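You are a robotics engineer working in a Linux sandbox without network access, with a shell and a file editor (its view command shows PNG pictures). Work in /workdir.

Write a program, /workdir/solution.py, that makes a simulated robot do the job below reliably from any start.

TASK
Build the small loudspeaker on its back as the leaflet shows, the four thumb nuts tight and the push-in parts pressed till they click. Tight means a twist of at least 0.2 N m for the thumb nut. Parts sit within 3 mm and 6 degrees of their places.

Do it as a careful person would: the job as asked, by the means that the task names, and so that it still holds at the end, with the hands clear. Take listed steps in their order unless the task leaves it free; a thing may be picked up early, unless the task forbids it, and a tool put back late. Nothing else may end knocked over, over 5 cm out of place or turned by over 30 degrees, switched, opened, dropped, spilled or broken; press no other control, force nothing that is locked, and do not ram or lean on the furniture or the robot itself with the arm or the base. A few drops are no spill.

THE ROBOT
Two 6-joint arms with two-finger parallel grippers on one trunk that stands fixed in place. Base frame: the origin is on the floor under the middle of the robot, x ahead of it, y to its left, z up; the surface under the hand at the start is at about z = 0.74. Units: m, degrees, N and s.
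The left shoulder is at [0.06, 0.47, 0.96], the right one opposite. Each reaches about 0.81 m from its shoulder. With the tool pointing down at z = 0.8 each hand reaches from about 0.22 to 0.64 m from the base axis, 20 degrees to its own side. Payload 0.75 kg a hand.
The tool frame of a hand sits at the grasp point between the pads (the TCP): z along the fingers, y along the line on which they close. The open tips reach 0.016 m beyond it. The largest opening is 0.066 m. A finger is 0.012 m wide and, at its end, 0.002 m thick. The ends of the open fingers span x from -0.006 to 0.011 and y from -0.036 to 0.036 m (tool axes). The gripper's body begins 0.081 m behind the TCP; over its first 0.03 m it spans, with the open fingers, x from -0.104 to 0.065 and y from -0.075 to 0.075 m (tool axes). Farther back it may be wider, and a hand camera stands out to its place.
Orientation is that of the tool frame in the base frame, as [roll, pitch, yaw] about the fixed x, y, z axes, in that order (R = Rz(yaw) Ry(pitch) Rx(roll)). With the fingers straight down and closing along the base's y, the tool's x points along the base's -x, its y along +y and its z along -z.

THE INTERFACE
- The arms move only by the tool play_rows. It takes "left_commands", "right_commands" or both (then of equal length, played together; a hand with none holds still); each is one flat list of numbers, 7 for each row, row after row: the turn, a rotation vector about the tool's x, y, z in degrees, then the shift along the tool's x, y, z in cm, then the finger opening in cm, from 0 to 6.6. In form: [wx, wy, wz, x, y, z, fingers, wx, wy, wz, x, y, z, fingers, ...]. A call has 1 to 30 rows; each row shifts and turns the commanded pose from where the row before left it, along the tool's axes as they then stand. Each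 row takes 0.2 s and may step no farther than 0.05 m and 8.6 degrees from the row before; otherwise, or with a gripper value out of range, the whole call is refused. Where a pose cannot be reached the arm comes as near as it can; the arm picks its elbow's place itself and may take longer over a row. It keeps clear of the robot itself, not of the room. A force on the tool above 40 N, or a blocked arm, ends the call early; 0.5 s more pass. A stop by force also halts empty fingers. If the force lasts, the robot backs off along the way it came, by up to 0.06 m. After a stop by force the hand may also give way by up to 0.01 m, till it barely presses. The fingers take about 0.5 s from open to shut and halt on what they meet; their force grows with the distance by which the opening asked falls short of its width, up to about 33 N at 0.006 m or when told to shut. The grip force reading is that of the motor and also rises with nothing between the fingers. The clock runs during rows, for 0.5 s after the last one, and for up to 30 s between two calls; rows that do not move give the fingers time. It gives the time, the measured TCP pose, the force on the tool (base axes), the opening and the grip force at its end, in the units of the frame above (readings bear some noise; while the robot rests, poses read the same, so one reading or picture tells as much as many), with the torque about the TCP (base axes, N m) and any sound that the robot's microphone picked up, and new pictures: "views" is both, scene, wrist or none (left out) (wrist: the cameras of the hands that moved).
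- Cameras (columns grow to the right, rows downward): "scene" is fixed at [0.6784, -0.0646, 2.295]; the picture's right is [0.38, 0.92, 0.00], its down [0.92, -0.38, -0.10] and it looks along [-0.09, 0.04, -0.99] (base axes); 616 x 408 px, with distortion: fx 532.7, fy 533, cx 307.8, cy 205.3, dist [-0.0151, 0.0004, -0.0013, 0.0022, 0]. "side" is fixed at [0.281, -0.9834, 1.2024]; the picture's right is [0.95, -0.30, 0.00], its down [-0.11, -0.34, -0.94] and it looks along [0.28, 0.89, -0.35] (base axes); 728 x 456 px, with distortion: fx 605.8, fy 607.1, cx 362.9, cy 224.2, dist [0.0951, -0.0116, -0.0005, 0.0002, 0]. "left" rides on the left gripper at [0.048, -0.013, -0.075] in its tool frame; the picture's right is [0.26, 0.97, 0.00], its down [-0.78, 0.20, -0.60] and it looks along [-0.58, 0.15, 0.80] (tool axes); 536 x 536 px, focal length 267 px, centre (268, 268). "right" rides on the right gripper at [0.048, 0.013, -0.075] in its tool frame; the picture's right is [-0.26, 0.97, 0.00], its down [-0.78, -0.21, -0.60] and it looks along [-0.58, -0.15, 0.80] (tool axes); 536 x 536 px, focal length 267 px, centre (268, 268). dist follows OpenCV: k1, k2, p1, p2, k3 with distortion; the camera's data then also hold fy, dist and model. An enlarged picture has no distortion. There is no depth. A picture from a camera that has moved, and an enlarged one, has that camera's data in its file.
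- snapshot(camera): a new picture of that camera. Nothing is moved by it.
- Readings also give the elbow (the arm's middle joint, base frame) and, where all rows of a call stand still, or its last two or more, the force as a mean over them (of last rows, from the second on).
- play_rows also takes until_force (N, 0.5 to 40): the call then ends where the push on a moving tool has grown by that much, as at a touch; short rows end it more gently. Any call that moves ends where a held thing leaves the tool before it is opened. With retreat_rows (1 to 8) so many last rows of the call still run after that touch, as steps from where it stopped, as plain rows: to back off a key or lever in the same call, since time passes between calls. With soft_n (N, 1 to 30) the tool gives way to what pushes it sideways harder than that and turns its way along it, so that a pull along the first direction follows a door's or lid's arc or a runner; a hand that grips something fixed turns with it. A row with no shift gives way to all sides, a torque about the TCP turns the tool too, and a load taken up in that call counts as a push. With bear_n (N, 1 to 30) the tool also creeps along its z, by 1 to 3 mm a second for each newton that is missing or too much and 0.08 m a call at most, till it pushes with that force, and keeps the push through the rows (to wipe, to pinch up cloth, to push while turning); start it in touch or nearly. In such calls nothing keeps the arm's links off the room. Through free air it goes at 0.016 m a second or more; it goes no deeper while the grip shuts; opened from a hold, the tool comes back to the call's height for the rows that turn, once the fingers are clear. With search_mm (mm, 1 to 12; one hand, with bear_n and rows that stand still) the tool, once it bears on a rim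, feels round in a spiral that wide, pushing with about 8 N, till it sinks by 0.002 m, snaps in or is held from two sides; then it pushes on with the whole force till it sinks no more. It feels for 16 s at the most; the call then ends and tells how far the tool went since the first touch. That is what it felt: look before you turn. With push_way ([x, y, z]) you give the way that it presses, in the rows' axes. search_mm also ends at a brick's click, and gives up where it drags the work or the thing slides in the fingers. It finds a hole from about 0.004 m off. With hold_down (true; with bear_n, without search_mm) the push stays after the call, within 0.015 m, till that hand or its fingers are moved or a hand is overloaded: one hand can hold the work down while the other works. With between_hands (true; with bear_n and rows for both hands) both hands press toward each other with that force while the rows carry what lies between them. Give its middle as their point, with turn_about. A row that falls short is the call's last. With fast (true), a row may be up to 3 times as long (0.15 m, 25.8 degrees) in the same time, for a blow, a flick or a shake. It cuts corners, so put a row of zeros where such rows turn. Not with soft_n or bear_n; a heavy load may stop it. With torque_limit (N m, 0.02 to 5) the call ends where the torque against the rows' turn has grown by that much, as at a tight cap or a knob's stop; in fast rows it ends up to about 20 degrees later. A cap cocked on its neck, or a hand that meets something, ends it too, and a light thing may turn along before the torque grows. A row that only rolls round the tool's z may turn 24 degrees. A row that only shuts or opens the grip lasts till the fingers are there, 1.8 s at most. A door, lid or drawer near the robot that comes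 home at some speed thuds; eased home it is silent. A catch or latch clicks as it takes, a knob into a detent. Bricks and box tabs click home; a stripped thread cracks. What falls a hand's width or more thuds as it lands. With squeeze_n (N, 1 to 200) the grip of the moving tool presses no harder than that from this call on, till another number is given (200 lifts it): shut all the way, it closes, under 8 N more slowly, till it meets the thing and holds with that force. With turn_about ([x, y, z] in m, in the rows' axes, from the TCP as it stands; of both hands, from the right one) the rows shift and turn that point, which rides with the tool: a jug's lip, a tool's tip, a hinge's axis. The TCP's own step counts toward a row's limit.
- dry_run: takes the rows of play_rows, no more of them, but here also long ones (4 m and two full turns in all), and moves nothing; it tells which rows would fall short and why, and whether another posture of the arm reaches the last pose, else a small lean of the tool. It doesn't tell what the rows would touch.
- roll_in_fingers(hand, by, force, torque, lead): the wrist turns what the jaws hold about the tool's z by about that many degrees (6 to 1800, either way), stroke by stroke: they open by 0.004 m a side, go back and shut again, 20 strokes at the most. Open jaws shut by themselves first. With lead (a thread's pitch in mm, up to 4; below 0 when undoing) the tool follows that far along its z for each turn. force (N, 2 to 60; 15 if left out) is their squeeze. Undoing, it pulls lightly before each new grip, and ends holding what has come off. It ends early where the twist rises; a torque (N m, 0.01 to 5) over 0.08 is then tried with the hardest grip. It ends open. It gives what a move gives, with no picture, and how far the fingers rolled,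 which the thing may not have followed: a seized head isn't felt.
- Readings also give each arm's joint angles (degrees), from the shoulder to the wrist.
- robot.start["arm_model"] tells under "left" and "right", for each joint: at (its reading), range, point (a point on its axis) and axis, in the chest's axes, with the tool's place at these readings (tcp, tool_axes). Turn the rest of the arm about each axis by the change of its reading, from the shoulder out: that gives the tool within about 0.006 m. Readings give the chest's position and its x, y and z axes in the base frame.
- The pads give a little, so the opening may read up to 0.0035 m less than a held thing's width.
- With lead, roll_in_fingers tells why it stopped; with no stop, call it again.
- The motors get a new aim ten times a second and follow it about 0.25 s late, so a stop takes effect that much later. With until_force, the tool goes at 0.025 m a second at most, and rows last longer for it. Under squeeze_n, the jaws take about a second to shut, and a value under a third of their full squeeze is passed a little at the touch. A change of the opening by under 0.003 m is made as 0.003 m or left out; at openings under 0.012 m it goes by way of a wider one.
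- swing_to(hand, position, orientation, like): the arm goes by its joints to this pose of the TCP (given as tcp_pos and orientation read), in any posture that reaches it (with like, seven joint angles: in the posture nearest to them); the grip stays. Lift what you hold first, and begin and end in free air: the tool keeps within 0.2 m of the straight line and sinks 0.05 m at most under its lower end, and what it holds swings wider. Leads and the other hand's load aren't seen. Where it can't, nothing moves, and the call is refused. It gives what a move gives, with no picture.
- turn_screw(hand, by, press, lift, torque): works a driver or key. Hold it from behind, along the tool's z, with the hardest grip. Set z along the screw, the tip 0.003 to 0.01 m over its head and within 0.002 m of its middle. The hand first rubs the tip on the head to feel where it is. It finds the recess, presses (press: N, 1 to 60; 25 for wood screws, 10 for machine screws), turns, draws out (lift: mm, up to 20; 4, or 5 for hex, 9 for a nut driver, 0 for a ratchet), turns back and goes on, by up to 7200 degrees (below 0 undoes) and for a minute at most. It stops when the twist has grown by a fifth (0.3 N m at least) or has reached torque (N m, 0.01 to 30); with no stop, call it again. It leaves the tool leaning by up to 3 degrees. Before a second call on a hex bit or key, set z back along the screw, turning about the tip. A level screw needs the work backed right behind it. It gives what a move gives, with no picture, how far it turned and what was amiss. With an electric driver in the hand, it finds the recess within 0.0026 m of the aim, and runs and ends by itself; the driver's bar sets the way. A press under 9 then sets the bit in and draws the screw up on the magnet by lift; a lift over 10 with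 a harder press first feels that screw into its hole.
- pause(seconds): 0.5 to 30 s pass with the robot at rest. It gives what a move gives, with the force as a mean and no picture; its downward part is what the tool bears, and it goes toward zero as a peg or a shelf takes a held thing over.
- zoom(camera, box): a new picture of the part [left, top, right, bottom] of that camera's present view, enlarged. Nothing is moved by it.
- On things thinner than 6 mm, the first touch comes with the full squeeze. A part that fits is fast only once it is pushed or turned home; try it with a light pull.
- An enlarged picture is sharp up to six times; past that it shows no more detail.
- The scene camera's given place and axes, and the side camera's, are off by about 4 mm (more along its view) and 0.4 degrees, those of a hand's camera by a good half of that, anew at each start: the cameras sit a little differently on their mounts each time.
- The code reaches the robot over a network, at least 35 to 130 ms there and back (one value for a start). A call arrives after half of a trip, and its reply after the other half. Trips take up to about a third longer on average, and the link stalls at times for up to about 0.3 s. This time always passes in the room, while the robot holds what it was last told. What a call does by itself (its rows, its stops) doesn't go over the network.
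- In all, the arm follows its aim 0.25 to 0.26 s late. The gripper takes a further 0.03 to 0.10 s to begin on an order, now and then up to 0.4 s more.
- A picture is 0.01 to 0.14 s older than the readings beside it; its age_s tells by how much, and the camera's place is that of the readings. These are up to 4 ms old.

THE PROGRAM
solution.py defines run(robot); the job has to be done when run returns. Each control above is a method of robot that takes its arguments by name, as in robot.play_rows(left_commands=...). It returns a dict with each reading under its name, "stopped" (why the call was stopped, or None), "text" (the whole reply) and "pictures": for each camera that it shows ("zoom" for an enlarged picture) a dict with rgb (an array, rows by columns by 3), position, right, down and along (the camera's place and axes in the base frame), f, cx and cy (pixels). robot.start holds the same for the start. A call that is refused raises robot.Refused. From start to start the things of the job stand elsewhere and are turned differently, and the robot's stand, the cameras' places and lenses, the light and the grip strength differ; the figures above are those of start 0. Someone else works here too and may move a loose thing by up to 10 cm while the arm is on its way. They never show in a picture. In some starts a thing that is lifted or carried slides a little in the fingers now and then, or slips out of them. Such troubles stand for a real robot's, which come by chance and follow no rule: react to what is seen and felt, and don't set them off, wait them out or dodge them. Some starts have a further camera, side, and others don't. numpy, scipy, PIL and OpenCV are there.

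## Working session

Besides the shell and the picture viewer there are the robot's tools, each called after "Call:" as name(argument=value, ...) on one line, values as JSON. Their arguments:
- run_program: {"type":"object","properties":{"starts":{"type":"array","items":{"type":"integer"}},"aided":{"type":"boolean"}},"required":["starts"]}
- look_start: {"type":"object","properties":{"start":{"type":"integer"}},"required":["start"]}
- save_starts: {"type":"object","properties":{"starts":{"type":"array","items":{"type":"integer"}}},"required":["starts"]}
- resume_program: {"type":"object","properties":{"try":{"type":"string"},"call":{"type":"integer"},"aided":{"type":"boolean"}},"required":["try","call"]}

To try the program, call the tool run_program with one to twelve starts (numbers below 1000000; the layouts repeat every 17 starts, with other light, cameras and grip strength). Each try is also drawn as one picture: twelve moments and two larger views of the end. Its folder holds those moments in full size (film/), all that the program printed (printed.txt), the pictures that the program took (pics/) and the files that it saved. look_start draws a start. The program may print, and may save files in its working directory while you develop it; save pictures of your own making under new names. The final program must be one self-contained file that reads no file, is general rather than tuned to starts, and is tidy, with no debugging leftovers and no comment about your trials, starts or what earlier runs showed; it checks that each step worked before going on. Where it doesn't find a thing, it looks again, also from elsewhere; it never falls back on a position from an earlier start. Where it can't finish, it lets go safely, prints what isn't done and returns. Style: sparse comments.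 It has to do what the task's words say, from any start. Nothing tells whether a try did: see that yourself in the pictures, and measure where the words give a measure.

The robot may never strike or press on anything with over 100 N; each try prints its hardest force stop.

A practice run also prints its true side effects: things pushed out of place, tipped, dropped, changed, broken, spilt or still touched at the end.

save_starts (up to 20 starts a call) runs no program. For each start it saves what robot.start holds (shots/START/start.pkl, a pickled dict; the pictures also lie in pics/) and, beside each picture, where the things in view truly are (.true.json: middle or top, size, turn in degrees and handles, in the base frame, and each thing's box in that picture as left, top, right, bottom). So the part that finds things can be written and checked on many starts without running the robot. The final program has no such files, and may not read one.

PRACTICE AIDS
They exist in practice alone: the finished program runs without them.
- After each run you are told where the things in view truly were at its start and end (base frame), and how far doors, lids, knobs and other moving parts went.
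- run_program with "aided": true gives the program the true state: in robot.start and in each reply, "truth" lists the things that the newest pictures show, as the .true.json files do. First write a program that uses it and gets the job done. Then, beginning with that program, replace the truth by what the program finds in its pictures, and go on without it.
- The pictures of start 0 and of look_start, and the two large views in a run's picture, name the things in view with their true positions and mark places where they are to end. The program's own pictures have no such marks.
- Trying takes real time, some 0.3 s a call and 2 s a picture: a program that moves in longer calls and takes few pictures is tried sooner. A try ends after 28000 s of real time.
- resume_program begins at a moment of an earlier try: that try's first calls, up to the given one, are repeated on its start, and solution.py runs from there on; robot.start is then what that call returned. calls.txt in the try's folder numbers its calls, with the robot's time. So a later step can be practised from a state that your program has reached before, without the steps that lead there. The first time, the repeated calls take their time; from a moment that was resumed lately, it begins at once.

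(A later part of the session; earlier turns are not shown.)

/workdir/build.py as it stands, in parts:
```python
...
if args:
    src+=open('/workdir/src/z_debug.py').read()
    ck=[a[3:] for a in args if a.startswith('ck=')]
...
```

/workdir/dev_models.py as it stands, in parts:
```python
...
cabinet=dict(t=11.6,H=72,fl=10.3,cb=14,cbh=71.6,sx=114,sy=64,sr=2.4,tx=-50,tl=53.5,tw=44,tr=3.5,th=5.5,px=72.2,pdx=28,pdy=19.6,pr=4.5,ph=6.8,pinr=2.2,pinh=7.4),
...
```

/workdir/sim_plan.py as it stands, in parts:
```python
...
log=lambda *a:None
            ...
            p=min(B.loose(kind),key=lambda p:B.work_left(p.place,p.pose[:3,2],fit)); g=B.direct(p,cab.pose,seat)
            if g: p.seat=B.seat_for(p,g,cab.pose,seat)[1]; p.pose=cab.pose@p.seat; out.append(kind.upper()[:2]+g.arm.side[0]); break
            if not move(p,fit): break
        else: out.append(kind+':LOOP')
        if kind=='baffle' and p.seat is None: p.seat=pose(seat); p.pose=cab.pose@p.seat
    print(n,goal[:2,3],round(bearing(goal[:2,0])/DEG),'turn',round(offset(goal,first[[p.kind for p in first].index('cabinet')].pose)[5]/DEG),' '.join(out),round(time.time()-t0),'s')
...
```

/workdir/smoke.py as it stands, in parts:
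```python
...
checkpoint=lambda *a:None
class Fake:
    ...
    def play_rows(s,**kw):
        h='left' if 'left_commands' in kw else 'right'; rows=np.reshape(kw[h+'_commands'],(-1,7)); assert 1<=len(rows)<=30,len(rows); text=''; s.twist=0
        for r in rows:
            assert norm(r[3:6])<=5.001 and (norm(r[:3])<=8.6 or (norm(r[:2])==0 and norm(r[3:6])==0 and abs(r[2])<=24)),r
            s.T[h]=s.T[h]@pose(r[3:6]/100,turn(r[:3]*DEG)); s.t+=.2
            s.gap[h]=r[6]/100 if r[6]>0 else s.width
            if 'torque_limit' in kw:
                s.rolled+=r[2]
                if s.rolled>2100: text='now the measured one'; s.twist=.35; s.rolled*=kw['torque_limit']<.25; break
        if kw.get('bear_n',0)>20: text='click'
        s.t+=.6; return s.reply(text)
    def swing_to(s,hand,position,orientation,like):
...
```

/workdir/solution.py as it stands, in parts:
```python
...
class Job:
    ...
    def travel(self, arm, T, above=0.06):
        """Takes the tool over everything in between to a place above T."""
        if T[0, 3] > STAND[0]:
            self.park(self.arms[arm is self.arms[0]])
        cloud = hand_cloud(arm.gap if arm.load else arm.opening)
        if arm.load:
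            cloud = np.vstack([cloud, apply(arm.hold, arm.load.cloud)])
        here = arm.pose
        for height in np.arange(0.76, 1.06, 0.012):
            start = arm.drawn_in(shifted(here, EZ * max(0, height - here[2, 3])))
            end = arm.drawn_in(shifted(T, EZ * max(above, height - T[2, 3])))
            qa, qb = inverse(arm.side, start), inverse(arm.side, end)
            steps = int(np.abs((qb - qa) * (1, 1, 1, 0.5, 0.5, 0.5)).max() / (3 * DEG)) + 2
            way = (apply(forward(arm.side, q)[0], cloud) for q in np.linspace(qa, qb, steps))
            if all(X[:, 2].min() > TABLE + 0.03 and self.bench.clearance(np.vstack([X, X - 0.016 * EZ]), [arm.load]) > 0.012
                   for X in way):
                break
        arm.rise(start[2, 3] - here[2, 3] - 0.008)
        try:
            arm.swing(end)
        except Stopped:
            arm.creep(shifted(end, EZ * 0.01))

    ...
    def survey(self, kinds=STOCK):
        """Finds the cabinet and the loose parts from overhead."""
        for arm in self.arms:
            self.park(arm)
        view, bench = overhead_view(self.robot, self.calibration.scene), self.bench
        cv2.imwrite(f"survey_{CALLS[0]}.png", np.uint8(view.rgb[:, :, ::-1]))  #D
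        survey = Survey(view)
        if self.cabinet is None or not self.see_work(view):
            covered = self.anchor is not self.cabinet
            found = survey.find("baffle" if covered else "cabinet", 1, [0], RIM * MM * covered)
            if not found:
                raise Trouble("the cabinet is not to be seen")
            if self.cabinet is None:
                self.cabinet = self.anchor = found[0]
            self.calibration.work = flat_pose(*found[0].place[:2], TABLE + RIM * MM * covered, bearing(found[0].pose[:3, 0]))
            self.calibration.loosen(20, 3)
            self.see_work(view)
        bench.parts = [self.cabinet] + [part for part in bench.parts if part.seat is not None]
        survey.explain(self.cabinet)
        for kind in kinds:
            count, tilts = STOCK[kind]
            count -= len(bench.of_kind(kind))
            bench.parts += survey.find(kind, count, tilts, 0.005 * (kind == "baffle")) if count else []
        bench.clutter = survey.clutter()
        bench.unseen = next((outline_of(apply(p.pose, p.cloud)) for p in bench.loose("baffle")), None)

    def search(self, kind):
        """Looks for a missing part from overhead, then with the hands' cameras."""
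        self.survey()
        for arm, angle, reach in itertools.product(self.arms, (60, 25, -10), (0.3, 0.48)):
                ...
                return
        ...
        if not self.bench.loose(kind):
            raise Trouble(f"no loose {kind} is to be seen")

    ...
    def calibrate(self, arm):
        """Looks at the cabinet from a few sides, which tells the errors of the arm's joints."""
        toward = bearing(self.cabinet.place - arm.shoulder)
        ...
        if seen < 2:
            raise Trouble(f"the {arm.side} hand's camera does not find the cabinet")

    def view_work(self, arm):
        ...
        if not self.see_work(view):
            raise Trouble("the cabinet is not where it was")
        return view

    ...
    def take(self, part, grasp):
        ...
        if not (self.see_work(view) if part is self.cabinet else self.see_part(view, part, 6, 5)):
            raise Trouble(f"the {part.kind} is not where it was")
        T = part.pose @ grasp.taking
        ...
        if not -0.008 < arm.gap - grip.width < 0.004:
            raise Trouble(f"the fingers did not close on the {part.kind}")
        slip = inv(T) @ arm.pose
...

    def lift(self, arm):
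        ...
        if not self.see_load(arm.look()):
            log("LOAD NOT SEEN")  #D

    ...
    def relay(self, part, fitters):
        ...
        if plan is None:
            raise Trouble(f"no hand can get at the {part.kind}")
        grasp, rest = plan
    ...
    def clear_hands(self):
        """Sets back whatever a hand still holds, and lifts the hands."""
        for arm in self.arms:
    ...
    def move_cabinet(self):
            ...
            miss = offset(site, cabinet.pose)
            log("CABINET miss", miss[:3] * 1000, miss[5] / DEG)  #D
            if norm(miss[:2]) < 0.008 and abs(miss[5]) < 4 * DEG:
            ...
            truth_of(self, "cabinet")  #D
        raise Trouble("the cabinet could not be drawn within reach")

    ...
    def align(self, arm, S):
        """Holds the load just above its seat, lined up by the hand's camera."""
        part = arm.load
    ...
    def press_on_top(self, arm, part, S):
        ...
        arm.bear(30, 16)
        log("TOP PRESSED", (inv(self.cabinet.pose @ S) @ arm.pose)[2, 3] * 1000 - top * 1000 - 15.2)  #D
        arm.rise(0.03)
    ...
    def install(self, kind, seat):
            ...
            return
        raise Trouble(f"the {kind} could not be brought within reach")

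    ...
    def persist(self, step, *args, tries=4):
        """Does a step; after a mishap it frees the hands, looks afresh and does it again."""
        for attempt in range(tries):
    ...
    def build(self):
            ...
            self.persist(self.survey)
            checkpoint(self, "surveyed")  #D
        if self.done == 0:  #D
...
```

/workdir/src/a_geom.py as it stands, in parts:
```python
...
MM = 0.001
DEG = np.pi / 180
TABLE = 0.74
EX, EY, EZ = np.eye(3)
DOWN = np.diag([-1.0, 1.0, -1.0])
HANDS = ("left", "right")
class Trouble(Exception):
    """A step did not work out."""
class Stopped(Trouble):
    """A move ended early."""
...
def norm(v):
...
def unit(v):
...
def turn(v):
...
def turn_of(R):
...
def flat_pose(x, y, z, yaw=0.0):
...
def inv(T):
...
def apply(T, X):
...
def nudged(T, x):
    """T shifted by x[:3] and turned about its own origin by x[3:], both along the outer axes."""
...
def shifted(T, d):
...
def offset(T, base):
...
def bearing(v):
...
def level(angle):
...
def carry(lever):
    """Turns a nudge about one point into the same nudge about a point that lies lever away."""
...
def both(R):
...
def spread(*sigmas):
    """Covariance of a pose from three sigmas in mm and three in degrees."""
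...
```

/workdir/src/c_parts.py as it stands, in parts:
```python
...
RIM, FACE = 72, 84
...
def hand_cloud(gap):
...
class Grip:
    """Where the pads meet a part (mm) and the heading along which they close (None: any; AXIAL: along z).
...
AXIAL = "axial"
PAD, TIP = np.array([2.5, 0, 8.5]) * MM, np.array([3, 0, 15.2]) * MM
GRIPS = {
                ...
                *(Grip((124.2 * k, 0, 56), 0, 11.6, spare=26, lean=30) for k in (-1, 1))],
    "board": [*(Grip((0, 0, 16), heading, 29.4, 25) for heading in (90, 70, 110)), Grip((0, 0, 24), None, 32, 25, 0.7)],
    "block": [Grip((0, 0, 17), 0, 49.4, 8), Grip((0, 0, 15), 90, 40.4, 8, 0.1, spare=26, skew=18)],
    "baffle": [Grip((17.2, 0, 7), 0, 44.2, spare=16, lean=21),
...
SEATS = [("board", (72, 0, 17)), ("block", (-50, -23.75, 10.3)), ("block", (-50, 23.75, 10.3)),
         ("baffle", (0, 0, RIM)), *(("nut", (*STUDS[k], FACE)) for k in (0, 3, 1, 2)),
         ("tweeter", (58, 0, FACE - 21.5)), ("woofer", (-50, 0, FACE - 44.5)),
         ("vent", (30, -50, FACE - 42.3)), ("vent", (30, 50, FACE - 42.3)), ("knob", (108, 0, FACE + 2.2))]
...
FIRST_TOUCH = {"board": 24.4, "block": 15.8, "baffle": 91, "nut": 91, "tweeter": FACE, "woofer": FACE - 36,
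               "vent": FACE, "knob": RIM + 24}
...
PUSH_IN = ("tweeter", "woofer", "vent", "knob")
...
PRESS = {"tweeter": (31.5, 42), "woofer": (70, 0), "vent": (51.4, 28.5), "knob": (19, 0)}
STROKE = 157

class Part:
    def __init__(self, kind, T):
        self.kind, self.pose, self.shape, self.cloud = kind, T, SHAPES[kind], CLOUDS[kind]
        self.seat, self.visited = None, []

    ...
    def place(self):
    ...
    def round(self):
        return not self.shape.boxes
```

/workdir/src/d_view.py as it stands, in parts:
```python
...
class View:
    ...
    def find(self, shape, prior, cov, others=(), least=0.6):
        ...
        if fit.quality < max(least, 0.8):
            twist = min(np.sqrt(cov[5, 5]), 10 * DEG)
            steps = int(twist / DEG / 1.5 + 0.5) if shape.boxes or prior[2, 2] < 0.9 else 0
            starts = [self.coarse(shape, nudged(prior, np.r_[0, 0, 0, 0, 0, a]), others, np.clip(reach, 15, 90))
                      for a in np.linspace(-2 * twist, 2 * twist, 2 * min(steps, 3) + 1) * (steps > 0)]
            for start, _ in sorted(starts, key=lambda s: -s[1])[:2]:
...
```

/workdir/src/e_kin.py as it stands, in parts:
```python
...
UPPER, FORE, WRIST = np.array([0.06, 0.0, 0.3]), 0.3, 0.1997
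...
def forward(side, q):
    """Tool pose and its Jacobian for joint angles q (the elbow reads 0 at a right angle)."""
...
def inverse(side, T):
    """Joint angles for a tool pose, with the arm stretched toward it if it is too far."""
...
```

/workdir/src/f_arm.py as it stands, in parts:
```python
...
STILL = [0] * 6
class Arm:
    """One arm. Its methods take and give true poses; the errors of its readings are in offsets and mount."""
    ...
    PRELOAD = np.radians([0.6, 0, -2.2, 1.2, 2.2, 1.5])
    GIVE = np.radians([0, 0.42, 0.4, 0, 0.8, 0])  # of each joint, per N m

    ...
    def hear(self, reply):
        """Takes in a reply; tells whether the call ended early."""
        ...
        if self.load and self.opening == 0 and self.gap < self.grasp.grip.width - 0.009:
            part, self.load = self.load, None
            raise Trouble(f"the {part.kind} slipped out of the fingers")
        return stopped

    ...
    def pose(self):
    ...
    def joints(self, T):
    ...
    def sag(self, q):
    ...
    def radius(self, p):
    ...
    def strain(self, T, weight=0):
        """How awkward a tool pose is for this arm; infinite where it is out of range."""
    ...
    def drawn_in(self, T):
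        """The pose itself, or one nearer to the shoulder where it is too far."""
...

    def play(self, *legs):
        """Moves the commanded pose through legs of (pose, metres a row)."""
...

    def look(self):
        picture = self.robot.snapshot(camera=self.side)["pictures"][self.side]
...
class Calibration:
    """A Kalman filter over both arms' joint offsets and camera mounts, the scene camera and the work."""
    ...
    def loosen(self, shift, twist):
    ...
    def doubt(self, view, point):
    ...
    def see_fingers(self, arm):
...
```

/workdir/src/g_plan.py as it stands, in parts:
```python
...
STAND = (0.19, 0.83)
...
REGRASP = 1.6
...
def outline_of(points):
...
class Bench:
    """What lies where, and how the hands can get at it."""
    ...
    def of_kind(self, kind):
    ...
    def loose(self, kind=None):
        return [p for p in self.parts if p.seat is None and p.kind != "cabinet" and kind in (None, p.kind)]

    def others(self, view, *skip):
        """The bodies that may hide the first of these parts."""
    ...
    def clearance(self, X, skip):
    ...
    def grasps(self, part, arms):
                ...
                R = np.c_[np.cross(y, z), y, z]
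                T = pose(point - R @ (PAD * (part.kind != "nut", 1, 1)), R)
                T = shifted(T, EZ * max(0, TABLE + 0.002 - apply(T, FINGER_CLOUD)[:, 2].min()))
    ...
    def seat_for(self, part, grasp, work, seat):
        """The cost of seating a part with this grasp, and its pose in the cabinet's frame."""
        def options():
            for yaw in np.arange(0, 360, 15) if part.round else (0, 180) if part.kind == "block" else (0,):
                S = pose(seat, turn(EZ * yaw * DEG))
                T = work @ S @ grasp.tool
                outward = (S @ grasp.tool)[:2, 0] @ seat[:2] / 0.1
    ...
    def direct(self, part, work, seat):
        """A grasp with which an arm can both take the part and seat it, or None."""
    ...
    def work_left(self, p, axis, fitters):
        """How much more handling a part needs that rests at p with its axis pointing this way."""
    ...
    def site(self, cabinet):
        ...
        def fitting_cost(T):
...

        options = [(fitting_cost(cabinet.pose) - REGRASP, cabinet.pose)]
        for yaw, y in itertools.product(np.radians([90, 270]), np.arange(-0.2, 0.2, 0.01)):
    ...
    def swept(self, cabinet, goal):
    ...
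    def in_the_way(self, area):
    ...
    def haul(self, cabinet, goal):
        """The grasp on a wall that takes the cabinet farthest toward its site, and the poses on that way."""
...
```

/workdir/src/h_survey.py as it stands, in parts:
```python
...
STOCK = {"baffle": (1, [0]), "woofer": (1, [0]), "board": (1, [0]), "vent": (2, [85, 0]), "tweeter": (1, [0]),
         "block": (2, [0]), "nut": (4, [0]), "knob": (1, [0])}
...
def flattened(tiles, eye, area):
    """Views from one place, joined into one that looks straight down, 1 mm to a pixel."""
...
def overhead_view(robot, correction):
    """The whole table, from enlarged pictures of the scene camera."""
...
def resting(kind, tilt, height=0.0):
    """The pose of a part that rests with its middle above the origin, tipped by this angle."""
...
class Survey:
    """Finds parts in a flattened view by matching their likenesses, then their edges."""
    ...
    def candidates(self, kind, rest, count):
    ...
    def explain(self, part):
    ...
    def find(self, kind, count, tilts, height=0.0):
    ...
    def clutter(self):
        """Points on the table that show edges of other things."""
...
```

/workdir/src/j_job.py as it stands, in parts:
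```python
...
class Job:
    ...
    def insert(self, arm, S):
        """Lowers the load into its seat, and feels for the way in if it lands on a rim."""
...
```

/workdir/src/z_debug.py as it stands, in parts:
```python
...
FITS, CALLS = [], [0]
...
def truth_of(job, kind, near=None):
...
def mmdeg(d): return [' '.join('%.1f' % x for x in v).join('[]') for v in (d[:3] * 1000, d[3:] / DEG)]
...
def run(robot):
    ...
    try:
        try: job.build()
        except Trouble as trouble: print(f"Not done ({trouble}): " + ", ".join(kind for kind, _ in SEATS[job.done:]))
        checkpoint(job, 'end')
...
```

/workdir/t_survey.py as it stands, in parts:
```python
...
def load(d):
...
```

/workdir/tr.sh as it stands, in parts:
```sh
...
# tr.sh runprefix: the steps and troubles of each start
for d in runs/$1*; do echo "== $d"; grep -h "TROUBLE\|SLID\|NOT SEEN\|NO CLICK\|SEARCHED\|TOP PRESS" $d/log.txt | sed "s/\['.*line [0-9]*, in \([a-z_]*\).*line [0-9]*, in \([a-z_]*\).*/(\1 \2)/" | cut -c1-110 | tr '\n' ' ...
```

```bash
cd /workdir && python3 - <<'EOF'
import re
def sub(f,a,b,n=1):
    s=open(f).read(); assert s.count(a)>=1,(f,a); assert n!=1 or s.count(a)==1,(f,a,s.count(a)); open(f,'w').write(s.replace(a,b))
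f='src/f_arm.py'
s=open(f).read()
i=s.index('    def play(self, *legs):'); j=s.index('    def look(self):')
s=s[:i]+'''    def rows_to(self, goal, step):
        spin, shift = turn_of(self.command[:3, :3].T @ goal[:3, :3]), goal[:3, 3] - self.command[:3, 3]
        n = int(max(norm(shift) / step, norm(spin) / min(8 * DEG, 5 * step))) + 1
        rows = [[*spin / n / DEG, *shift / n * 100 @ self.command[:3, :3] @ turn(spin * k / n)] for k in range(n)]
        self.command = goal
        return rows

    def play(self, *legs):
        """Moves the commanded pose through legs of (pose, metres a row)."""
        rows = [row for leg in legs for row in self.rows_to(*leg)]
        for first in range(0, len(rows), 30):
            if self.send(rows[first:first + 30]):
                raise Stopped(f"the {self.side} arm was stopped")

    def send(self, rows, **options):
        flat = [float(x) for row in rows for x in (*row, self.opening * 100)]
        return self.hear(self.robot.play_rows(**{self.side + "_commands": flat}, **options))

    def set_fingers(self, opening, squeeze=200):
        self.opening = float(np.clip(opening, 0, 0.066))
        self.send([STILL], squeeze_n=squeeze)

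    def aim(self, T, lead=None):
        """The command that brings the tool to a pose, by default at the end of a descent."""
        q = self.joints(T)
        lead = self.lead if lead is None else lead * (1, self.radius(T[:3, 3]), 1, 1, 1, 1)
        return forward(self.side, q + lead + self.sag(q))[0]

    def swing(self, T, lead=np.zeros(6)):
        goal, sign = self.aim(T, lead), -1 if self.side == "left" else 1
        like = np.insert(inverse(self.side, goal) / DEG * (sign, 1, 1, sign, 1, sign) + (0, 0, 90, 0, 0, 0), 2, 0)
        angles = Rotation.from_matrix(goal[:3, :3]).as_euler("xyz", degrees=True)
        self.parked = False
        try:
            reply = self.robot.swing_to(hand=self.side, position=goal[:3, 3].tolist(),
                                        orientation=angles.tolist(), like=like.tolist())
        except self.robot.Refused:
            log("REFUSED", (inverse(self.side, self.command) / DEG).round(0), (inverse(self.side, goal) / DEG).round(0), self.command[:3, 3], goal[:3, 3])  #D
            return self.creep(goal)
        self.command = goal
        if self.hear(reply):
            log("SWING STOPPED")  #D
            self.creep(goal)

    def creep(self, goal):
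        way = np.linspace(inverse(self.side, self.command), inverse(self.side, goal), 9)
        self.play(*((forward(self.side, q)[0], 0.02) for q in way[1:]))

    def rise(self, height):
        """Lifts the tool straight up; the first leg only takes up the joints' friction."""
        if height > 0.002:
            here, step = self.pose, 0.012 if self.weight else 0.02
            top = self.drawn_in(shifted(here, EZ * (height + 0.003)))
            self.play((self.aim(here, self.RISING), 0.03), (self.aim(top, self.RISING), step))
            missing = top[2, 3] - self.pose[2, 3]
            log("rise", *mmdeg(offset(self.pose, top)))  #D
            if missing > 0.007:
                self.play((self.drawn_in(shifted(self.command, EZ * missing)), step))

    def descend(self, T, run=0.015, learning=0.8):
        """Comes down to a pose from above, and learns by how much the joints trail."""
        goal, height = self.aim(T), run + 0.09 * self.radius(T[:3, 3]) ** 2 + 0.003 * self.weight
        top = forward(self.side, inverse(self.side, self.drawn_in(shifted(goal, EZ * height))) + self.PRELOAD)[0]
        self.play((top, 0.03), (shifted(goal, EZ * 0.014), 0.012), (goal, 0.006))
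        miss, q = offset(self.pose, T), inverse(self.side, self.reading)
        trail = np.clip(inverse(self.side, self.command) - q - self.sag(q), -3 * DEG, 3 * DEG)
        self.lead = self.lead + learning * (trail - self.lead)
        log("descend miss", *mmdeg(miss), "lead", (self.lead / DEG).round(1))  #D
        return miss

    def pressing(self):
        """The way in which the command has to go for the soft arm to press straight down."""
        return unit(-EZ - 0.28 * level(bearing(self.reading[:3, 3] - self.shoulder)))

    def lower(self, depth, beyond=0.0):
        """Goes straight down toward a touch, and then presses."""
        low = shifted(self.command, -EZ * max(depth, 0))
        try:
            self.play((low, 0.004), (shifted(low, self.pressing() * beyond), 0.004))
        except Stopped:
            self.swing(self.pose)

    def wiggle(self, size, twist):
        """Swivels the hand from the wrist in a widening spiral, turning it to and fro as well."""
        middle, wrist = self.command, pose(-EZ * WRIST)
        swivels = [np.array([size / WRIST * np.cos(k), size / WRIST * np.sin(k), twist * np.sin(0.62 * k)])
                   * (0.4 + 0.6 * k / 20) for k in range(21)]
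        self.play(*((middle @ wrist @ pose(R=turn(v)) @ inv(wrist), 0.03) for v in swivels), (middle, 0.03))

    def bear(self, force, rows, **options):
        """Presses with a force, then lets the push off."""
        way = self.pressing()
        self.command = shifted(self.reading, way * force * 0.0015)
        self.send([STILL] * rows, bear_n=force, push_way=(way @ self.reading[:3, :3]).tolist(), **options)
        self.swing(self.pose)

    @property
    def wrist_angle(self):
        return inverse(self.side, self.reading)[5] / DEG

    def roll(self, angle, step, start=None, about=PAD[0], **options):
        """Turns the last joint to this angle, about a line between the pads; tells whether the twist ended it."""
        rows = [STILL] + ([] if start is None else self.rows_to(start, 0.04))
        by, axis = angle - inverse(self.side, self.command)[5] / DEG, pose(EX * about)
        n = min(int(abs(by) / step) + 1, 30 - len(rows))
        self.command = self.command @ axis @ flat_pose(0, 0, 0, by * DEG) @ inv(axis)
        return self.send(rows + [[0, 0, by / n, 0, 0, 0]] * n, turn_about=[float(about), 0, 0], **options)

    def upright_at(self, point, angle, about=PAD[0]):
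        """The tool pointing down, with its last joint at this angle and the line between its pads through a point."""
        R = turn(EZ * (bearing(point - self.shoulder) - angle * DEG - self.offsets[5])) @ DOWN
        return pose(point - R[:, 0] * about, R)

'''+s[j:]
open(f,'w').write(s)
sub(f,'''    GIVE = np''','''    # How far the command leads the joints while they rise or the wrist rolls; the shoulder's is per metre of reach.
    RISING, ROLLING = np.radians([0, -5.6, -0.7, 0, 0.25, 0]), np.radians([0, -2.3, -0.45, 0, 0.1, 0])
    GIVE = np''')
sub(f,'''            part, self.load = self.load, None
            raise''','''            part, self.load = self.load, None
            part.pose = self.pose @ self.hold
            raise''')

f='src/c_parts.py'
sub(f,'np.array([2.5, 0, 8.5]) * MM','np.array([3, 0, 8.5]) * MM')
sub(f,'Grip((0, 0, 17), 0, 49.4, 8), Grip((0, 0, 15), 90, 40.4, 8, 0.1','Grip((0, 0, 17), 0, 49.4, 20), Grip((0, 0, 15), 90, 40.4, 20, 0.1')
sub(f,'Grip((0, 0, 16), heading, 29.4, 25)','Grip((0, 0, 16), heading, 29.4)')
sub(f,'self.seat, self.visited = None, []','self.seat, self.fitted, self.visited = None, False, []')
sub(f,'STROKE = 157','''# Degrees by which a part is turned to and fro to find its seat.
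TWIST = {"board": 4, "block": 4, "baffle": 1.5}
# The wrist's range for a stroke on a nut, and how far a nut surely runs free (degrees).
STROKE, FREE_RUN = 157, 1800''')

f='src/d_view.py'
sub(f,'''            twist = min(np.sqrt(cov[5, 5]), 10 * DEG)
            steps = int(twist / DEG / 1.5 + 0.5) if shape.boxes or prior[2, 2] < 0.9 else 0
''','''            twist, size = min(np.sqrt(cov[5, 5]), 15 * DEG), np.abs(shape.boxes)[:, :6].max() if shape.boxes else 0.03
            steps = int(twist * max(size, 0.06) / 0.0035 + 0.6) if shape.boxes or prior[2, 2] < 0.9 else 0
''')
sub(f,'2 * min(steps, 3) + 1) * (steps > 0)]','2 * steps + 1) * (steps > 0)]')

f='src/g_plan.py'
sub(f,'if p.seat is None and p.kind != "cabinet"','if not p.fitted and p.kind != "cabinet"')
sub(f,'PAD * (part.kind != "nut", 1, 1)','PAD')
sub(f,'T = pose(point - R @ (PAD), R)','T = pose(point - R @ PAD, R)')
sub(f,'''            for yaw in np.arange(0, 360, 15) if part.round else (0, 180) if part.kind == "block" else (0,):
                S = pose(seat, turn(EZ * yaw * DEG))
''','''            yaws = np.arange(0, 360, 15) if part.round else (0, 180) if part.kind == "block" else (0,)
            if part.kind == "nut":
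                yaws = [grasp.arm.joints(work @ pose(seat) @ grasp.tool)[5] / DEG + STROKE - 5]
            for yaw in yaws:
                S = pose(seat, turn(EZ * yaw * DEG))
''')
sub(f,'options = [(fitting_cost(cabinet.pose) - REGRASP, cabinet.pose)]','options = [(fitting_cost(cabinet.pose) - 0.3 + 30 * max(0, cabinet.place[0] - STAND[0] - 0.11), cabinet.pose)]')
sub('sim_plan.py',"if g: p.seat=","if g: p.fitted=True; p.seat=")
sub('sim_plan.py',"p.seat is None: p.seat=","p.seat is None: p.fitted=True; p.seat=")
EOF
grep -n "descend(" src/*.py
```

```text
src/f_arm.py:133:    def descend(self, T, run=0.015, learning=0.8):
src/j_job.py:168:        arm.descend(arm.drawn_in(shifted(aimed, EZ * height)), 0.025)
src/j_job.py:174:            miss = arm.descend(T)
src/j_job.py:201:        arm.descend(shifted(T, EZ * 0.012))
src/j_job.py:280:            arm.descend(self.cabinet.pose @ hover @ inv(arm.hold), learning=1 / (1 + 0.5 * k))
src/j_job.py:332:        arm.descend(pose(apply(self.cabinet.pose @ S, EZ * (top + 0.007)) - R @ TIP, R), 0.02)
```

```bash
cd /workdir && cat > src/j_job.py <<'EOF'


# ---------------------------------------------------------------- the job

class Job:
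    def __init__(self, robot):
        self.robot = robot
        self.arms = [Arm(robot, side) for side in HANDS]
        self.bench, self.calibration = Bench(self.arms), Calibration(self.arms)
        self.cabinet = self.anchor = None
        self.surveyed, self.done, self.turned = False, 0, 0

    # ------------------------------------------------------------ moving about

    def park(self, arm):
        if not arm.parked:
            inward = -np.sign(arm.shoulder[1])
            T = pose(arm.shoulder + (0, 0.29 * inward, 0.03), turn(EZ * inward * 90 * DEG) @ DOWN)
            self.travel(arm, T, 0)
            arm.parked = True

    def travel(self, arm, T, above=0.06):
        """Takes the tool over everything in between to a place above T."""
        if T[0, 3] > STAND[0]:
            self.park(self.arms[arm is self.arms[0]])
        cloud = hand_cloud(arm.gap if arm.load else arm.opening)
        if arm.load:
            cloud = np.vstack([cloud, apply(arm.hold, arm.load.cloud)])
        here = arm.pose
        for height in np.arange(0.76, 1.06, 0.012):
            start = arm.drawn_in(shifted(here, EZ * max(0, height - here[2, 3])))
            end = arm.drawn_in(shifted(T, EZ * max(above, height - T[2, 3])))
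            qa, qb = inverse(arm.side, start), inverse(arm.side, end)
            steps = int(np.abs((qb - qa) * (1, 1, 1, 0.5, 0.5, 0.5)).max() / (3 * DEG)) + 2
            way = (apply(forward(arm.side, q)[0], cloud) for q in np.linspace(qa, qb, steps))
            if all(X[:, 2].min() > TABLE + 0.03 and self.bench.clearance(np.vstack([X, X - 0.016 * EZ]), [arm.load]) > 0.012
                   for X in way):
                break
        arm.rise(start[2, 3] - here[2, 3] - 0.008)
        arm.swing(end)
        self.surveyed = False

    # ------------------------------------------------------------ looking

    def survey(self, kinds=STOCK):
        """Finds the cabinet and the loose parts from overhead."""
        for arm in self.arms:
            self.park(arm)
        view, bench = overhead_view(self.robot, self.calibration.scene), self.bench
        cv2.imwrite(f"survey_{CALLS[0]}.png", np.uint8(view.rgb[:, :, ::-1]))  #D
        survey = Survey(view)
        bench.parts = [part for part in bench.parts if part.fitted or part is self.cabinet]
        if self.cabinet is None or not self.see_work(view):
            self.find_work(survey)
        survey.explain(self.cabinet)
        for kind in kinds:
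            if bench.missing(kind):
                bench.parts += survey.find(kind, bench.missing(kind), STOCK[kind][1], 0.005 * (kind == "baffle"))
        bench.clutter = survey.clutter()
        bench.unseen = next((outline_of(apply(p.pose, p.cloud)) for p in bench.loose("baffle")), None)
        self.surveyed = True

    def find_work(self, survey):
        """Searches the whole overhead view for the cabinet."""
        height = RIM * MM * (self.anchor is not self.cabinet)
        kind = self.anchor.kind if self.anchor else "cabinet"
        worth, T = max(survey.candidates(kind, resting(kind, 0, height), 1), key=lambda f: f[0], default=(0, None))
        if worth < (1 if self.cabinet is None else 0.6):
            raise Trouble("the cabinet is not to be seen")
        if self.cabinet is None:
            self.cabinet = self.anchor = Part(kind, T)
            self.bench.parts = [self.cabinet]
        self.calibration.work = flat_pose(*T[:2, 3], TABLE + height, bearing(T[:3, 0]))
        self.calibration.loosen(10, 3)
        self.set_work(self.calibration.work)
        if not self.see_work(survey.view):
            raise Trouble("the cabinet is not to be seen")

    def search(self, kind):
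        """Looks over the table for a missing part with the hands' cameras."""
        for arm, angle, reach in itertools.product(self.arms, (60, 25, -10), (0.3, 0.48)):
            toward = -np.sign(arm.shoulder[1]) * angle * DEG
            p = arm.shoulder + level(toward) * reach
            self.travel(arm, pose((p[0], p[1], TABLE + 0.25), turn(EZ * toward) @ turn(EY * 10 * DEG) @ DOWN), 0)
            view = arm.look()
            eye = view.camera[:3, 3]
            survey = Survey(flattened([view], eye, eye[:2] + [[-0.22], [0.22]]))
            for part in self.bench.parts:
                survey.explain(part)
            self.bench.parts += survey.find(kind, 1, STOCK[kind][1])
            if self.bench.loose(kind):
                return
        raise Trouble(f"no loose {kind} is to be seen")

    def search_seat(self, kind, seat):
        """Looks whether a part that is missing from the table has stayed in or on its seat."""
        part = Part(kind, self.cabinet.pose @ pose(seat))
        view = self.view_work(min(self.arms, key=lambda arm: arm.radius(part.place)), part.place, 0.17)
        T, others = self.cabinet.pose @ pose(seat), self.bench.others(view, part)
        fit = max((view.find(part.shape, shifted(T, EZ * height), spread(4, 4, 3, 5, 5, 5), others)
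                   for height in np.arange(0.001, FIRST_TOUCH[kind] * MM - seat[2] + 0.002, 0.006)), key=lambda f: f.quality)
        log("AT SEAT", kind, fit.quality, *mmdeg(offset(fit.pose, T)))  #D
        if fit.quality > 0.62:
            part.pose, part.seat = fit.pose, inv(self.cabinet.pose) @ fit.pose
            self.bench.parts.append(part)

    def see_work(self, view, doubts=((0, 0), (6, 2), (25, 12))):
        """Finds the cabinet, or the baffle once that covers it, ever farther (mm, degrees) from where it was."""
        others, cov = self.bench.others(view, self.anchor), self.calibration.cov.copy()
        for shift, twist in doubts:
            self.calibration.loosen(shift, twist)
            T = self.calibration.see_work(view, self.anchor.shape, others)
            if T is not None:
                self.set_work(T)
                return True
        self.calibration.cov = cov
        return False

    def set_work(self, T):
        self.cabinet.pose = T if self.anchor is self.cabinet else T @ inv(self.anchor.seat)
        for part in self.bench.parts:
            if part.seat is not None:
                part.pose = self.cabinet.pose @ part.seat

    def see_part(self, view, part):
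        flat = part.kind != "baffle" and part.seat is None
        loose = spread(6, 6, 1.2, 0.6, 0.6, 5) if flat else spread(6, 6, 6, 5, 5, 5)
        fit = view.find(part.shape, part.pose, loose + self.calibration.doubt(view, part.place), self.bench.others(view, part))
        if fit.quality > 0.5:
            part.pose = fit.pose
        return fit.quality > 0.5

    def see_load(self, view):
        """Finds where the held part sits in the fingers; it may have slid or swivelled since it was taken."""
        arm, part = view.arm, view.arm.load
        part.pose = expected = arm.pose @ arm.taken
        pads, axes = apply(arm.pose, PAD), arm.pose[:3, :3]
        A, others = carry(part.place - pads) @ both(axes), self.bench.others(view, part)
        fit = view.find(part.shape, expected, A @ spread(1.2, 0.5, 1, 1, 1.5, 1) @ A.T, others, 0.5)
        for swivel in (0, 10, -10, 22, -22):
            if fit.quality < (0.5 if swivel else 0.75):
                guess = pose(pads, turn(axes[:, 1] * swivel * DEG)) @ shifted(expected, -pads)
                slid = view.find(part.shape, guess, A @ spread(4, 0.8, 4, 3, 8, 3) @ A.T, others)
                if slid.quality > max(fit.quality + 0.12, 0.55):
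                    fit, arm.taken = slid, inv(arm.pose) @ slid.pose
                    log("SLID", *mmdeg(offset(fit.pose, expected)))  #D
        if fit.quality > 0.45:
            arm.hold = inv(arm.pose) @ fit.pose
            log("hold", part.kind, (arm.hold[:3, 3] * 1000).round(1), arm.hold[:3, 2])  #D
        part.pose = arm.pose @ arm.hold
        return fit.quality > 0.45

    def calibrate(self, arm):
        """Looks at the cabinet from a few sides, which tells the errors of the arm's joints."""
        toward = bearing(self.cabinet.place - arm.shoulder)
        reach = min(0.5, arm.radius(self.cabinet.place) - 0.06)
        seen = 0
        for back, aside, spin, tilt in ((0.04, 0, 0, 0), (0, 0.13, -60, 12), (0, -0.13, 60, 12), (0.1, 0, 20, -12)):
            p = arm.shoulder + level(toward) * (reach - back) + level(toward + 90 * DEG) * aside
            R = turn(EZ * (toward + spin * DEG)) @ turn(EY * tilt * DEG) @ DOWN
            self.travel(arm, pose((p[0], p[1], TABLE + 0.21), R), 0)
            seen += self.see_work(arm.look(), ((0, 0), (6, 2)))
            if seen == 1:
                self.calibration.see_fingers(arm)
        if seen < 2:
            raise Trouble(f"the {arm.side} hand's camera does not find the cabinet")

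    def view_work(self, arm, point, height):
        toward = bearing(point - arm.shoulder)
        p = point - level(toward) * (height - 0.15)
        self.travel(arm, pose((p[0], p[1], TABLE + height), turn(EZ * toward) @ DOWN), 0)
        view = arm.look()
        if not self.see_work(view):
            raise Trouble("the cabinet is not where it was")
        return view

    # ------------------------------------------------------------ handling

    def take(self, part, grasp):
        arm, grip = grasp.arm, grasp.grip
        arm.set_fingers(grip.opening)
        aimed = part.pose @ grasp.taking
        height = max(0.04, apply(part.pose, part.cloud)[:, 2].max() - aimed[2, 3] + 0.035)
        self.travel(arm, aimed, height + 0.025)
        arm.descend(arm.drawn_in(shifted(aimed, EZ * height)), 0.005)
        view = arm.look()
        if not (self.see_work(view) if part is self.cabinet else self.see_part(view, part)):
            raise Trouble(f"the {part.kind} is not where it was")
        T = part.pose @ grasp.taking
        for _ in range(3):
            miss = arm.descend(T)
            if norm(miss[:2]) < (0.0015 if part.kind == "nut" else 0.002) and abs(miss[2]) < 0.002:
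                break
        arm.set_fingers(0, grip.squeeze)
        log("GRIP", part.kind, "gap", arm.gap * 1000, "width", grip.width * 1000)  #D
        if not -0.008 < arm.gap - grip.width < 0.004:
            raise Trouble(f"the fingers did not close on the {part.kind}")
        slip = inv(T) @ arm.pose
        arm.hold = arm.taken = inv(grasp.tool @ pose(slip[:3, 3] * (1, 0, 1), slip[:3, :3]))
        arm.load, arm.grasp, arm.origin, part.seat = part, grasp, part.pose, None

    def lift(self, arm):
        arm.rise(0.03)
        if not self.see_load(arm.look()):
            log("LOAD NOT SEEN")  #D

    def let_go(self, arm):
        part, arm.load = arm.load, None
        part.pose = arm.pose @ arm.hold
        arm.set_fingers(arm.grasp.grip.opening)
        arm.rise(max(0.02, apply(part.pose, part.cloud)[:, 2].max() - arm.pose[2, 3] + 0.025))

    def put_down(self, arm, rest):
        part = arm.load
        self.travel(arm, rest @ inv(arm.hold))
        self.see_load(arm.look())
        T = rest @ inv(arm.hold)
        if arm.strain(T) == np.inf:
            T = arm.drawn_in(rest @ arm.grasp.tool)
        arm.descend(shifted(T, EZ * 0.012), 0.008)
        for _ in range(2):
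            if arm.pose[2, 3] - T[2, 3] > 0.002:
                arm.lower(arm.pose[2, 3] - T[2, 3], 0.004)
        self.let_go(arm)
        part.pose = pose((*part.place[:2], rest[2, 3]), rest[:3, :3])

    def relay(self, part, fitters):
        plan = self.bench.relay(part, fitters)
        if plan is None:
            raise Trouble(f"no hand can get at the {part.kind}")
        grasp, rest = plan
        log("RELAY", part.kind, grasp.arm.side, "tilt", grasp.tilt / DEG, "pen", grasp.grip.penalty, part.place, rest[:3, 3], rest[:3, 2])  #D
        self.take(part, grasp)
        self.lift(grasp.arm)
        self.put_down(grasp.arm, rest)
        part.visited.append(part.place)

    def clear_hands(self):
        """Sets back whatever a hand still holds, and lifts the hands."""
        for arm in self.arms:
            if arm.load is self.cabinet and arm.load:
                self.let_go(arm)
            elif arm.load:
                arm.rise(0.03)
                self.put_down(arm, arm.origin)
            elif not arm.parked:
                arm.set_fingers(max(arm.opening, arm.gap + 0.012))
                arm.rise(0.03)

    def move_cabinet(self):
        """Draws the cabinet over the table to where both hands reach it."""
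        cabinet, bench = self.cabinet, self.bench
        site = bench.site(cabinet)
        log("SITE", site[:3, 3], bearing(site[:3, 0]) / DEG)  #D
        bench.reserved = bench.swept(cabinet, site)
        for part in bench.in_the_way(bench.reserved):
            seats = [np.array(seat) * MM for kind, seat in SEATS if kind == part.kind]
            self.relay(part, {arm for seat in seats for arm in bench.fitters(part.kind, site, seat)})
        bench.reserved = None
        for _ in range(6):
            miss = offset(site, cabinet.pose)
            log("CABINET miss", miss[:3] * 1000, miss[5] / DEG)  #D
            if norm(miss[:2]) < 0.008 and abs(miss[5]) < 4 * DEG:
                return
            rough = abs(miss[5]) > 20 * DEG or norm(miss[:2]) > 0.1
            plan = bench.haul(cabinet, shifted(site, EX * 0.02 * rough))
            if plan is None:
                break
            grasp, way = plan
            arm = grasp.arm
            log("HAUL", arm.side, grasp.grip.point, grasp.tilt / DEG, len(way))  #D
            self.take(cabinet, grasp)
            first = arm.command @ inv(arm.aim(way[0] @ grasp.tool))
            arm.play(*((first @ arm.aim(T @ grasp.tool), 0.012) for T in way[1:]))
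            arm.play((nudged(arm.command, offset(way[-1] @ grasp.tool, arm.pose) * (1, 1, 0, 0, 0, 1)), 0.008))
            self.let_go(arm)
            cabinet.pose = self.calibration.work = flat_pose(*cabinet.place[:2], TABLE, bearing(cabinet.pose[:3, 0]))
            self.calibration.loosen(12, 6)
            self.view_work(arm, cabinet.place, 0.21)
            truth_of(self, "cabinet")  #D
        raise Trouble("the cabinet could not be drawn within reach")

    def fetch(self, kind, seat):
        """Takes up a part so that it can be seated; gives the arm and the part's pose in the cabinet."""
        bench = self.bench
        fitters = bench.fitters(kind, self.cabinet.pose, seat)
        for _ in range(8):
            part = min(bench.loose(kind), key=lambda p: (p.seat is None, bench.work_left(p.place, p.pose[:3, 2], fitters)))
            grasp = bench.direct(part, self.cabinet.pose, seat)
            if grasp is not None:
                log("INSTALL", kind, grasp.arm.side, part.place)  #D
                self.take(part, grasp)
                self.lift(grasp.arm)
                return grasp.arm, bench.seat_for(part, grasp, self.cabinet.pose, seat)[1]
            self.relay(part, fitters)
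        raise Trouble(f"the {kind} could not be brought within reach")

    # ------------------------------------------------------------ fitting

    def see_miss(self, arm, S):
        """Looks how far the load is off a pose in the cabinet's frame."""
        view, hides = arm.look(), arm.load.kind == "baffle"
        self.see_load(view)
        if not (self.see_work(view, ((0, 0), (3, 1))) or hides or self.see_work(view)):
            raise Trouble("the cabinet is not where it was")
        miss = offset(arm.pose @ arm.hold, self.cabinet.pose @ S)
        log("MISS", arm.load.kind, *mmdeg(miss))  #D
        truth_of(self, arm.load.kind, arm.load.place)  #D
        return miss

    def align(self, arm, S):
        """Holds the load just above its seat, lined up by the hand's camera."""
        gap = 0.008 if arm.weight else 0.005
        hover = shifted(S, EZ * (FIRST_TOUCH[arm.load.kind] * MM + gap - S[2, 3]))
        self.travel(arm, self.cabinet.pose @ hover @ inv(arm.hold), 0.04)
        for k in range(7):
            miss = self.see_miss(arm, hover)
            if k == 6 or k and norm(miss[:2]) < 0.0006 + 0.00015 * k and 0.001 - gap < miss[2] < 0.008:
                return
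            arm.descend(self.cabinet.pose @ hover @ inv(arm.hold), learning=1 / (1 + 0.5 * k))

    def height_of_load(self, arm, S):
        return (inv(self.cabinet.pose @ S) @ arm.pose @ arm.hold)[2, 3]

    def feed(self, arm, S, height, limit):
        """Lowers the load to a height over its seat, wiggling it if it stays above the limit."""
        kind = arm.load.kind
        arm.lower(self.height_of_load(arm, S) - height, 0.004)
        log("FED", kind, self.height_of_load(arm, S) * 1000, "limit", limit * 1000)  #D
        for size in (0.003, 0.0055):
            if self.height_of_load(arm, S) > limit:
                arm.lower(0, 0.002)
                arm.wiggle(size, TWIST.get(kind, 0) * DEG)
                log("WIGGLED", kind, self.height_of_load(arm, S) * 1000)  #D
        if self.height_of_load(arm, S) > limit:
            arm.bear(20 if kind in PUSH_IN else 8, 2, search_mm=3)
            log("SEARCHED", kind, self.height_of_load(arm, S) * 1000)  #D
        return self.height_of_load(arm, S) < limit

    def enter(self, arm, S):
        """Brings the load past the rim of its seat."""
        rim = FIRST_TOUCH[arm.load.kind] * MM - S[2, 3]
        self.align(arm, S)
        return self.feed(arm, S, rim - 0.002, max(rim - 0.0035, 0.0015))

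    def lay_in(self, arm, S):
        part = arm.load
        for _ in range(4):
            if self.enter(arm, S) and self.feed(arm, S, 0, 0.002):
                miss = self.see_miss(arm, S)
                if miss[2] < 0.003 and norm(miss[3:5]) < 3 * DEG:
                    return self.let_go(arm)
            log("AGAIN")  #D
            arm.rise(0.025)
        raise Trouble(f"the {part.kind} does not go down into its place")

    def push_in(self, arm, S):
        """Puts the load into its hole and presses it; tells whether it clicked."""
        part, clicks = arm.load, arm.clicks
        if not any(self.enter(arm, S) or arm.rise(0.02) for _ in range(3)):
            raise Trouble(f"the {part.kind} does not go into its place")
        arm.lower(self.height_of_load(arm, S) - 0.004, 0.004)
        log("SUNK", self.height_of_load(arm, S) * 1000)  #D
        for force in (14, 28):
            if arm.clicks == clicks:
                arm.bear(force, 12)
                log("PRESSED", force, self.height_of_load(arm, S) * 1000)  #D
        self.let_go(arm)
        return arm.clicks > clicks

    def hover_over(self, arm, T, height):
        """Brings the empty hand above a tool pose in the cabinet's frame and looks where the cabinet is."""
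        self.travel(arm, self.cabinet.pose @ T, height + 0.02)
        arm.descend(shifted(self.cabinet.pose @ T, EZ * height), 0.005)
        if not self.see_work(arm.look()):
            raise Trouble("the cabinet is not where it was")
        arm.descend(self.cabinet.pose @ T)

    def press_on_top(self, arm, part):
        """Presses a part home with the fingertips; tells whether it clicked."""
        (top, opening), clicks = np.array(PRESS[part.kind]) * MM, arm.clicks
        arm.set_fingers(opening)
        T = arm.upright_at(apply(part.pose, EZ * (top + TIP[2] + 0.006)), 0)
        self.hover_over(arm, inv(self.cabinet.pose) @ T, 0.02)
        arm.bear(31, 16)
        log("TOP PRESSED", (arm.pose[2, 3] - T[2, 3] + 0.006) * 1000)  #D
        arm.rise(0.03)
        return arm.clicks > clicks

    def start_nut(self, arm, S):
        """Sets a nut on its stud and starts it with one stroke of the wrist."""
        for _ in range(4):
            self.align(arm, S)
            arm.lower(self.height_of_load(arm, S) - 0.006, 0.002)
            log("FED nut", self.height_of_load(arm, S) * 1000)  #D
            arm.roll(STROKE, 22.5, about=arm.hold[0, 3], squeeze_n=20)
            if norm(self.see_miss(arm, S)[:2]) < 0.0022:
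                arm.load.seat, arm.load, self.turned = S, None, 2 * STROKE
                return
            log("AGAIN")  #D
            arm.rise(0.02)
        raise Trouble("the nut does not go onto its stud")

    def regrip(self, arm, point, angle, bias):
        """Rolls the open hand back round a nut and centres it there; gives the correction that this took."""
        arm.opening = 0.04
        for swing in (0, 60, 0, 60, 0):
            start = shifted(arm.aim(arm.upright_at(point, arm.wrist_angle), arm.ROLLING), bias)
            arm.roll(angle + swing, 22.5, start)
            error = point - apply(arm.pose, EX * PAD[0])
            log("err", error * 1000, "bias", bias * 1000)  #D
            bias = np.clip(bias + error * (0.5, 0.5, 0.5 if error[2] > 0 else 0.3), -0.012, 0.012)
            if not swing and norm(error[:2]) < 0.003 and error[2] > -0.0045:
                break
        arm.opening = 0
        return bias

    def tighten(self, arm, seat):
        """Runs a nut down stroke by stroke, the last ones slowly, till it has resisted twice."""
        point, bias, resisted = apply(self.cabinet.pose, seat + EZ * 0.0195), np.zeros(3), False
        for _ in range(18):
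            slow = resisted or self.turned > FREE_RUN
            span, step, squeeze, limit = (70, 5, 200, 0.25) if slow else (STROKE, 22.5, 15, 0.2)
            bias = self.regrip(arm, point, -span, bias)
            stopped = arm.roll(span, step, squeeze_n=squeeze, torque_limit=limit)
            went = arm.wrist_angle + span
            log("STROKE", self.turned, went, stopped, arm.twist, arm.gap * 1000)  #D
            if arm.gap < 0.02:
                raise Trouble("the fingers lost the nut")
            self.turned += went
            if stopped:
                arm.set_fingers(0.04)
                if resisted and went < 45:
                    return arm.rise(0.035)
                arm.swing(shifted(arm.upright_at(point, arm.wrist_angle), bias), arm.ROLLING)
            resisted = stopped
        raise Trouble("the nut does not come tight")

    def check_seated(self, arm, part, S, sure):
        """Looks whether a part sits in its place; a click or a tight thread allows for more error of sight."""
        view, T = arm.look(), self.cabinet.pose @ S
        part.pose, part.seat = T, S
        if part.kind == "baffle":
            self.anchor, self.calibration.work, part.fitted = part, self.calibration.work @ S, True
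            self.calibration.loosen(1, 0.4)
        self.see_work(view)
        T, others = self.cabinet.pose @ S, self.bench.others(view, part)
        fit = view.find(part.shape, T, spread(1, 1, 2, 2, 2, 2), others)
        if fit.quality < 0.6:
            fit = max(fit, view.find(part.shape, T, spread(4, 4, 5, 6, 6, 6), others), key=lambda f: f.quality)
        miss, leeway = offset(fit.pose, T), 2 if sure else 1
        log("SEATED", part.kind, fit.quality, *mmdeg(miss))  #D
        truth_of(self, part.kind, part.place); truth_of(self, "cabinet")  #D
        if (fit.quality < 0.5 / leeway or norm(miss[:2]) > 0.004 or miss[2] > 0.0018 * leeway
                or norm(miss[3:5]) > 2.8 * DEG * leeway):
            raise Trouble(f"the {part.kind} does not sit in its place")
        part.fitted = True

    def install(self, kind, seat):
        bench = self.bench
        if bench.missing(kind) and not self.surveyed:
            self.survey()
        if bench.missing(kind):
            self.search_seat(kind, seat)
        if not bench.loose(kind):
            self.search(kind)
        part, sure = next((p for p in bench.loose(kind) if p.begun(seat)), None), False
        if part is not None:
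            arm, S = min(self.arms, key=lambda arm: arm.radius(part.place)), pose(seat)
            if kind == "nut":
                arm.set_fingers(0.04)
                self.hover_over(arm, inv(self.cabinet.pose) @ arm.upright_at(part.place + EZ * 0.022, 0), 0.03)
        else:
            arm, S = self.fetch(kind, seat)
            part = arm.load
            sure = (self.start_nut if kind == "nut" else self.push_in if kind in PUSH_IN else self.lay_in)(arm, S)
        if kind == "nut":
            self.tighten(arm, seat)
        elif kind in PUSH_IN and not sure:
            sure = self.press_on_top(arm, part)
            log("TOP CLICK" if sure else "NO CLICK")  #D
        self.check_seated(arm, part, S, sure or kind == "nut")

    # ------------------------------------------------------------ the whole

    def persist(self, step, *args, tries=6):
        """Does a step; after a mishap it frees the hands, looks afresh and does it again."""
        for attempt in range(tries):
            try:
                if attempt:
                    self.clear_hands()
                    self.survey()
                return step(*args)
            except (Trouble, self.robot.Refused) as trouble:
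                log("TROUBLE", trouble, traceback.format_exc().splitlines()[-9:-2])  #D
                self.bench.reserved, reason = None, trouble
        raise Trouble(reason)

    def prepare(self):
        self.persist(self.survey, ())
        for arm in self.arms:
            self.persist(self.calibrate, arm)
        self.persist(self.survey)
        checkpoint(self, "surveyed")  #D
        self.persist(self.move_cabinet)

    def assemble(self):
        for kind, seat in SEATS[self.done:]:
            checkpoint(self, kind)  #D
            self.persist(self.install, kind, np.array(seat) * MM)
            self.done += 1

    def leave(self):
        for _ in range(3):
            try:
                self.clear_hands()
                for arm in self.arms:
                    self.park(arm)
                return
            except (Trouble, self.robot.Refused) as trouble:
                print(f"Trouble in clearing the hands: {trouble}")


def run(robot):
    job = Job(robot)
    try:
        job.prepare()
        job.assemble()
    except Trouble as trouble:
        print(f"Not done ({trouble}): " + ", ".join(kind for kind, _ in SEATS[job.done:]))
    job.leave()
EOF
python3 - <<'EOF'
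def sub(f,a,b,n=1):
    s=open(f).read(); assert s.count(a)==1,(f,a,s.count(a)); open(f,'w').write(s.replace(a,b))
sub('/workdir/src/g_plan.py','''    def others(self''','''    def missing(self, kind):
        return STOCK[kind][0] - len(self.of_kind(kind))

    def others(self''')
sub('/workdir/src/c_parts.py','''        return not self.shape.boxes
''','''        return not self.shape.boxes

    def begun(self, seat):
        """Whether it is a nut on this stud or a push-in part in this hole."""
        return (self.kind in ("nut", *PUSH_IN) and self.seat is not None and norm((self.seat[:3, 3] - seat)[:2]) < 0.0025
                and self.seat[2, 2] > 0.985 and self.seat[2, 3] < (FIRST_TOUCH[self.kind] + (2 if self.kind == "nut" else -2)) * MM)
''')
sub('/workdir/src/z_debug.py','''        try: job.build()
''','''        try:
            if job.cabinet is None: job.prepare()
            elif job.done == 0: job.persist(job.move_cabinet)
            job.assemble()
''')
sub('/workdir/smoke.py',"s.rolled*=kw['torque_limit']<.25","s.stops=getattr(s,'stops',0)+1; s.rolled*=s.stops%2")
sub('/workdir/smoke.py',"        for r in rows:\n","        A=pose(kw.get('turn_about',(0,0,0)))\n        for r in rows:\n")
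sub('/workdir/smoke.py',"s.T[h]=s.T[h]@pose(r[3:6]/100,turn(r[:3]*DEG))","s.T[h]=s.T[h]@A@pose(r[3:6]/100,turn(r[:3]*DEG))@inv(A)")
EOF
cat > x6.py <<'EOF'

def assemble(self):
    mode = int(round(self.robot.start['left_tcp_pos'][0] * 1e4)) if not hasattr(self, 'mode') else self.mode
    self.mode = mode
    skip = SKIPS[mode % len(SKIPS)]
    print('skipping', skip)
    for kind, seat in SEATS[self.done:]:
        if kind not in skip and self.done not in skip:
            checkpoint(self, kind)
            self.persist(self.install, kind, np.array(seat) * MM)
        self.done += 1
Job.assemble = assemble
SKIPS = [('board', 'block', 'nut'), ('board', 'block', 6, 7, *PUSH_IN)]
EOF
timeout 570 python3 smoke.py 0 9
```

```text
troubles 0 cpu 16
0 time 967 calls 591 pics 122

troubles 0 cpu 19
9 time 950 calls 570 pics 119
```

```bash
cd /workdir && python3 - <<'EOF'
def sub(f,a,b,n=1):
    s=open(f).read(); assert s.count(a)==1,(f,a,s.count(a)); open(f,'w').write(s.replace(a,b))
sub('/workdir/src/j_job.py','''        bench = self.bench
        if bench.missing(kind) and not''','''        bench = self.bench
        if self.anchor.kind == kind:
            return
        if bench.missing(kind) and not''')
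sub('/workdir/x6.py',"SKIPS = [('board', 'block', 'nut'), ('board', 'block', 6, 7, *PUSH_IN)]","SKIPS = [('board', 'block', 'nut', 11), ('board', 'block', 6, 7, *PUSH_IN)] * 2 + [(5, 6, 7, *PUSH_IN)]")
EOF
python3 build.py x6.py
```

```text
1881 lines
```

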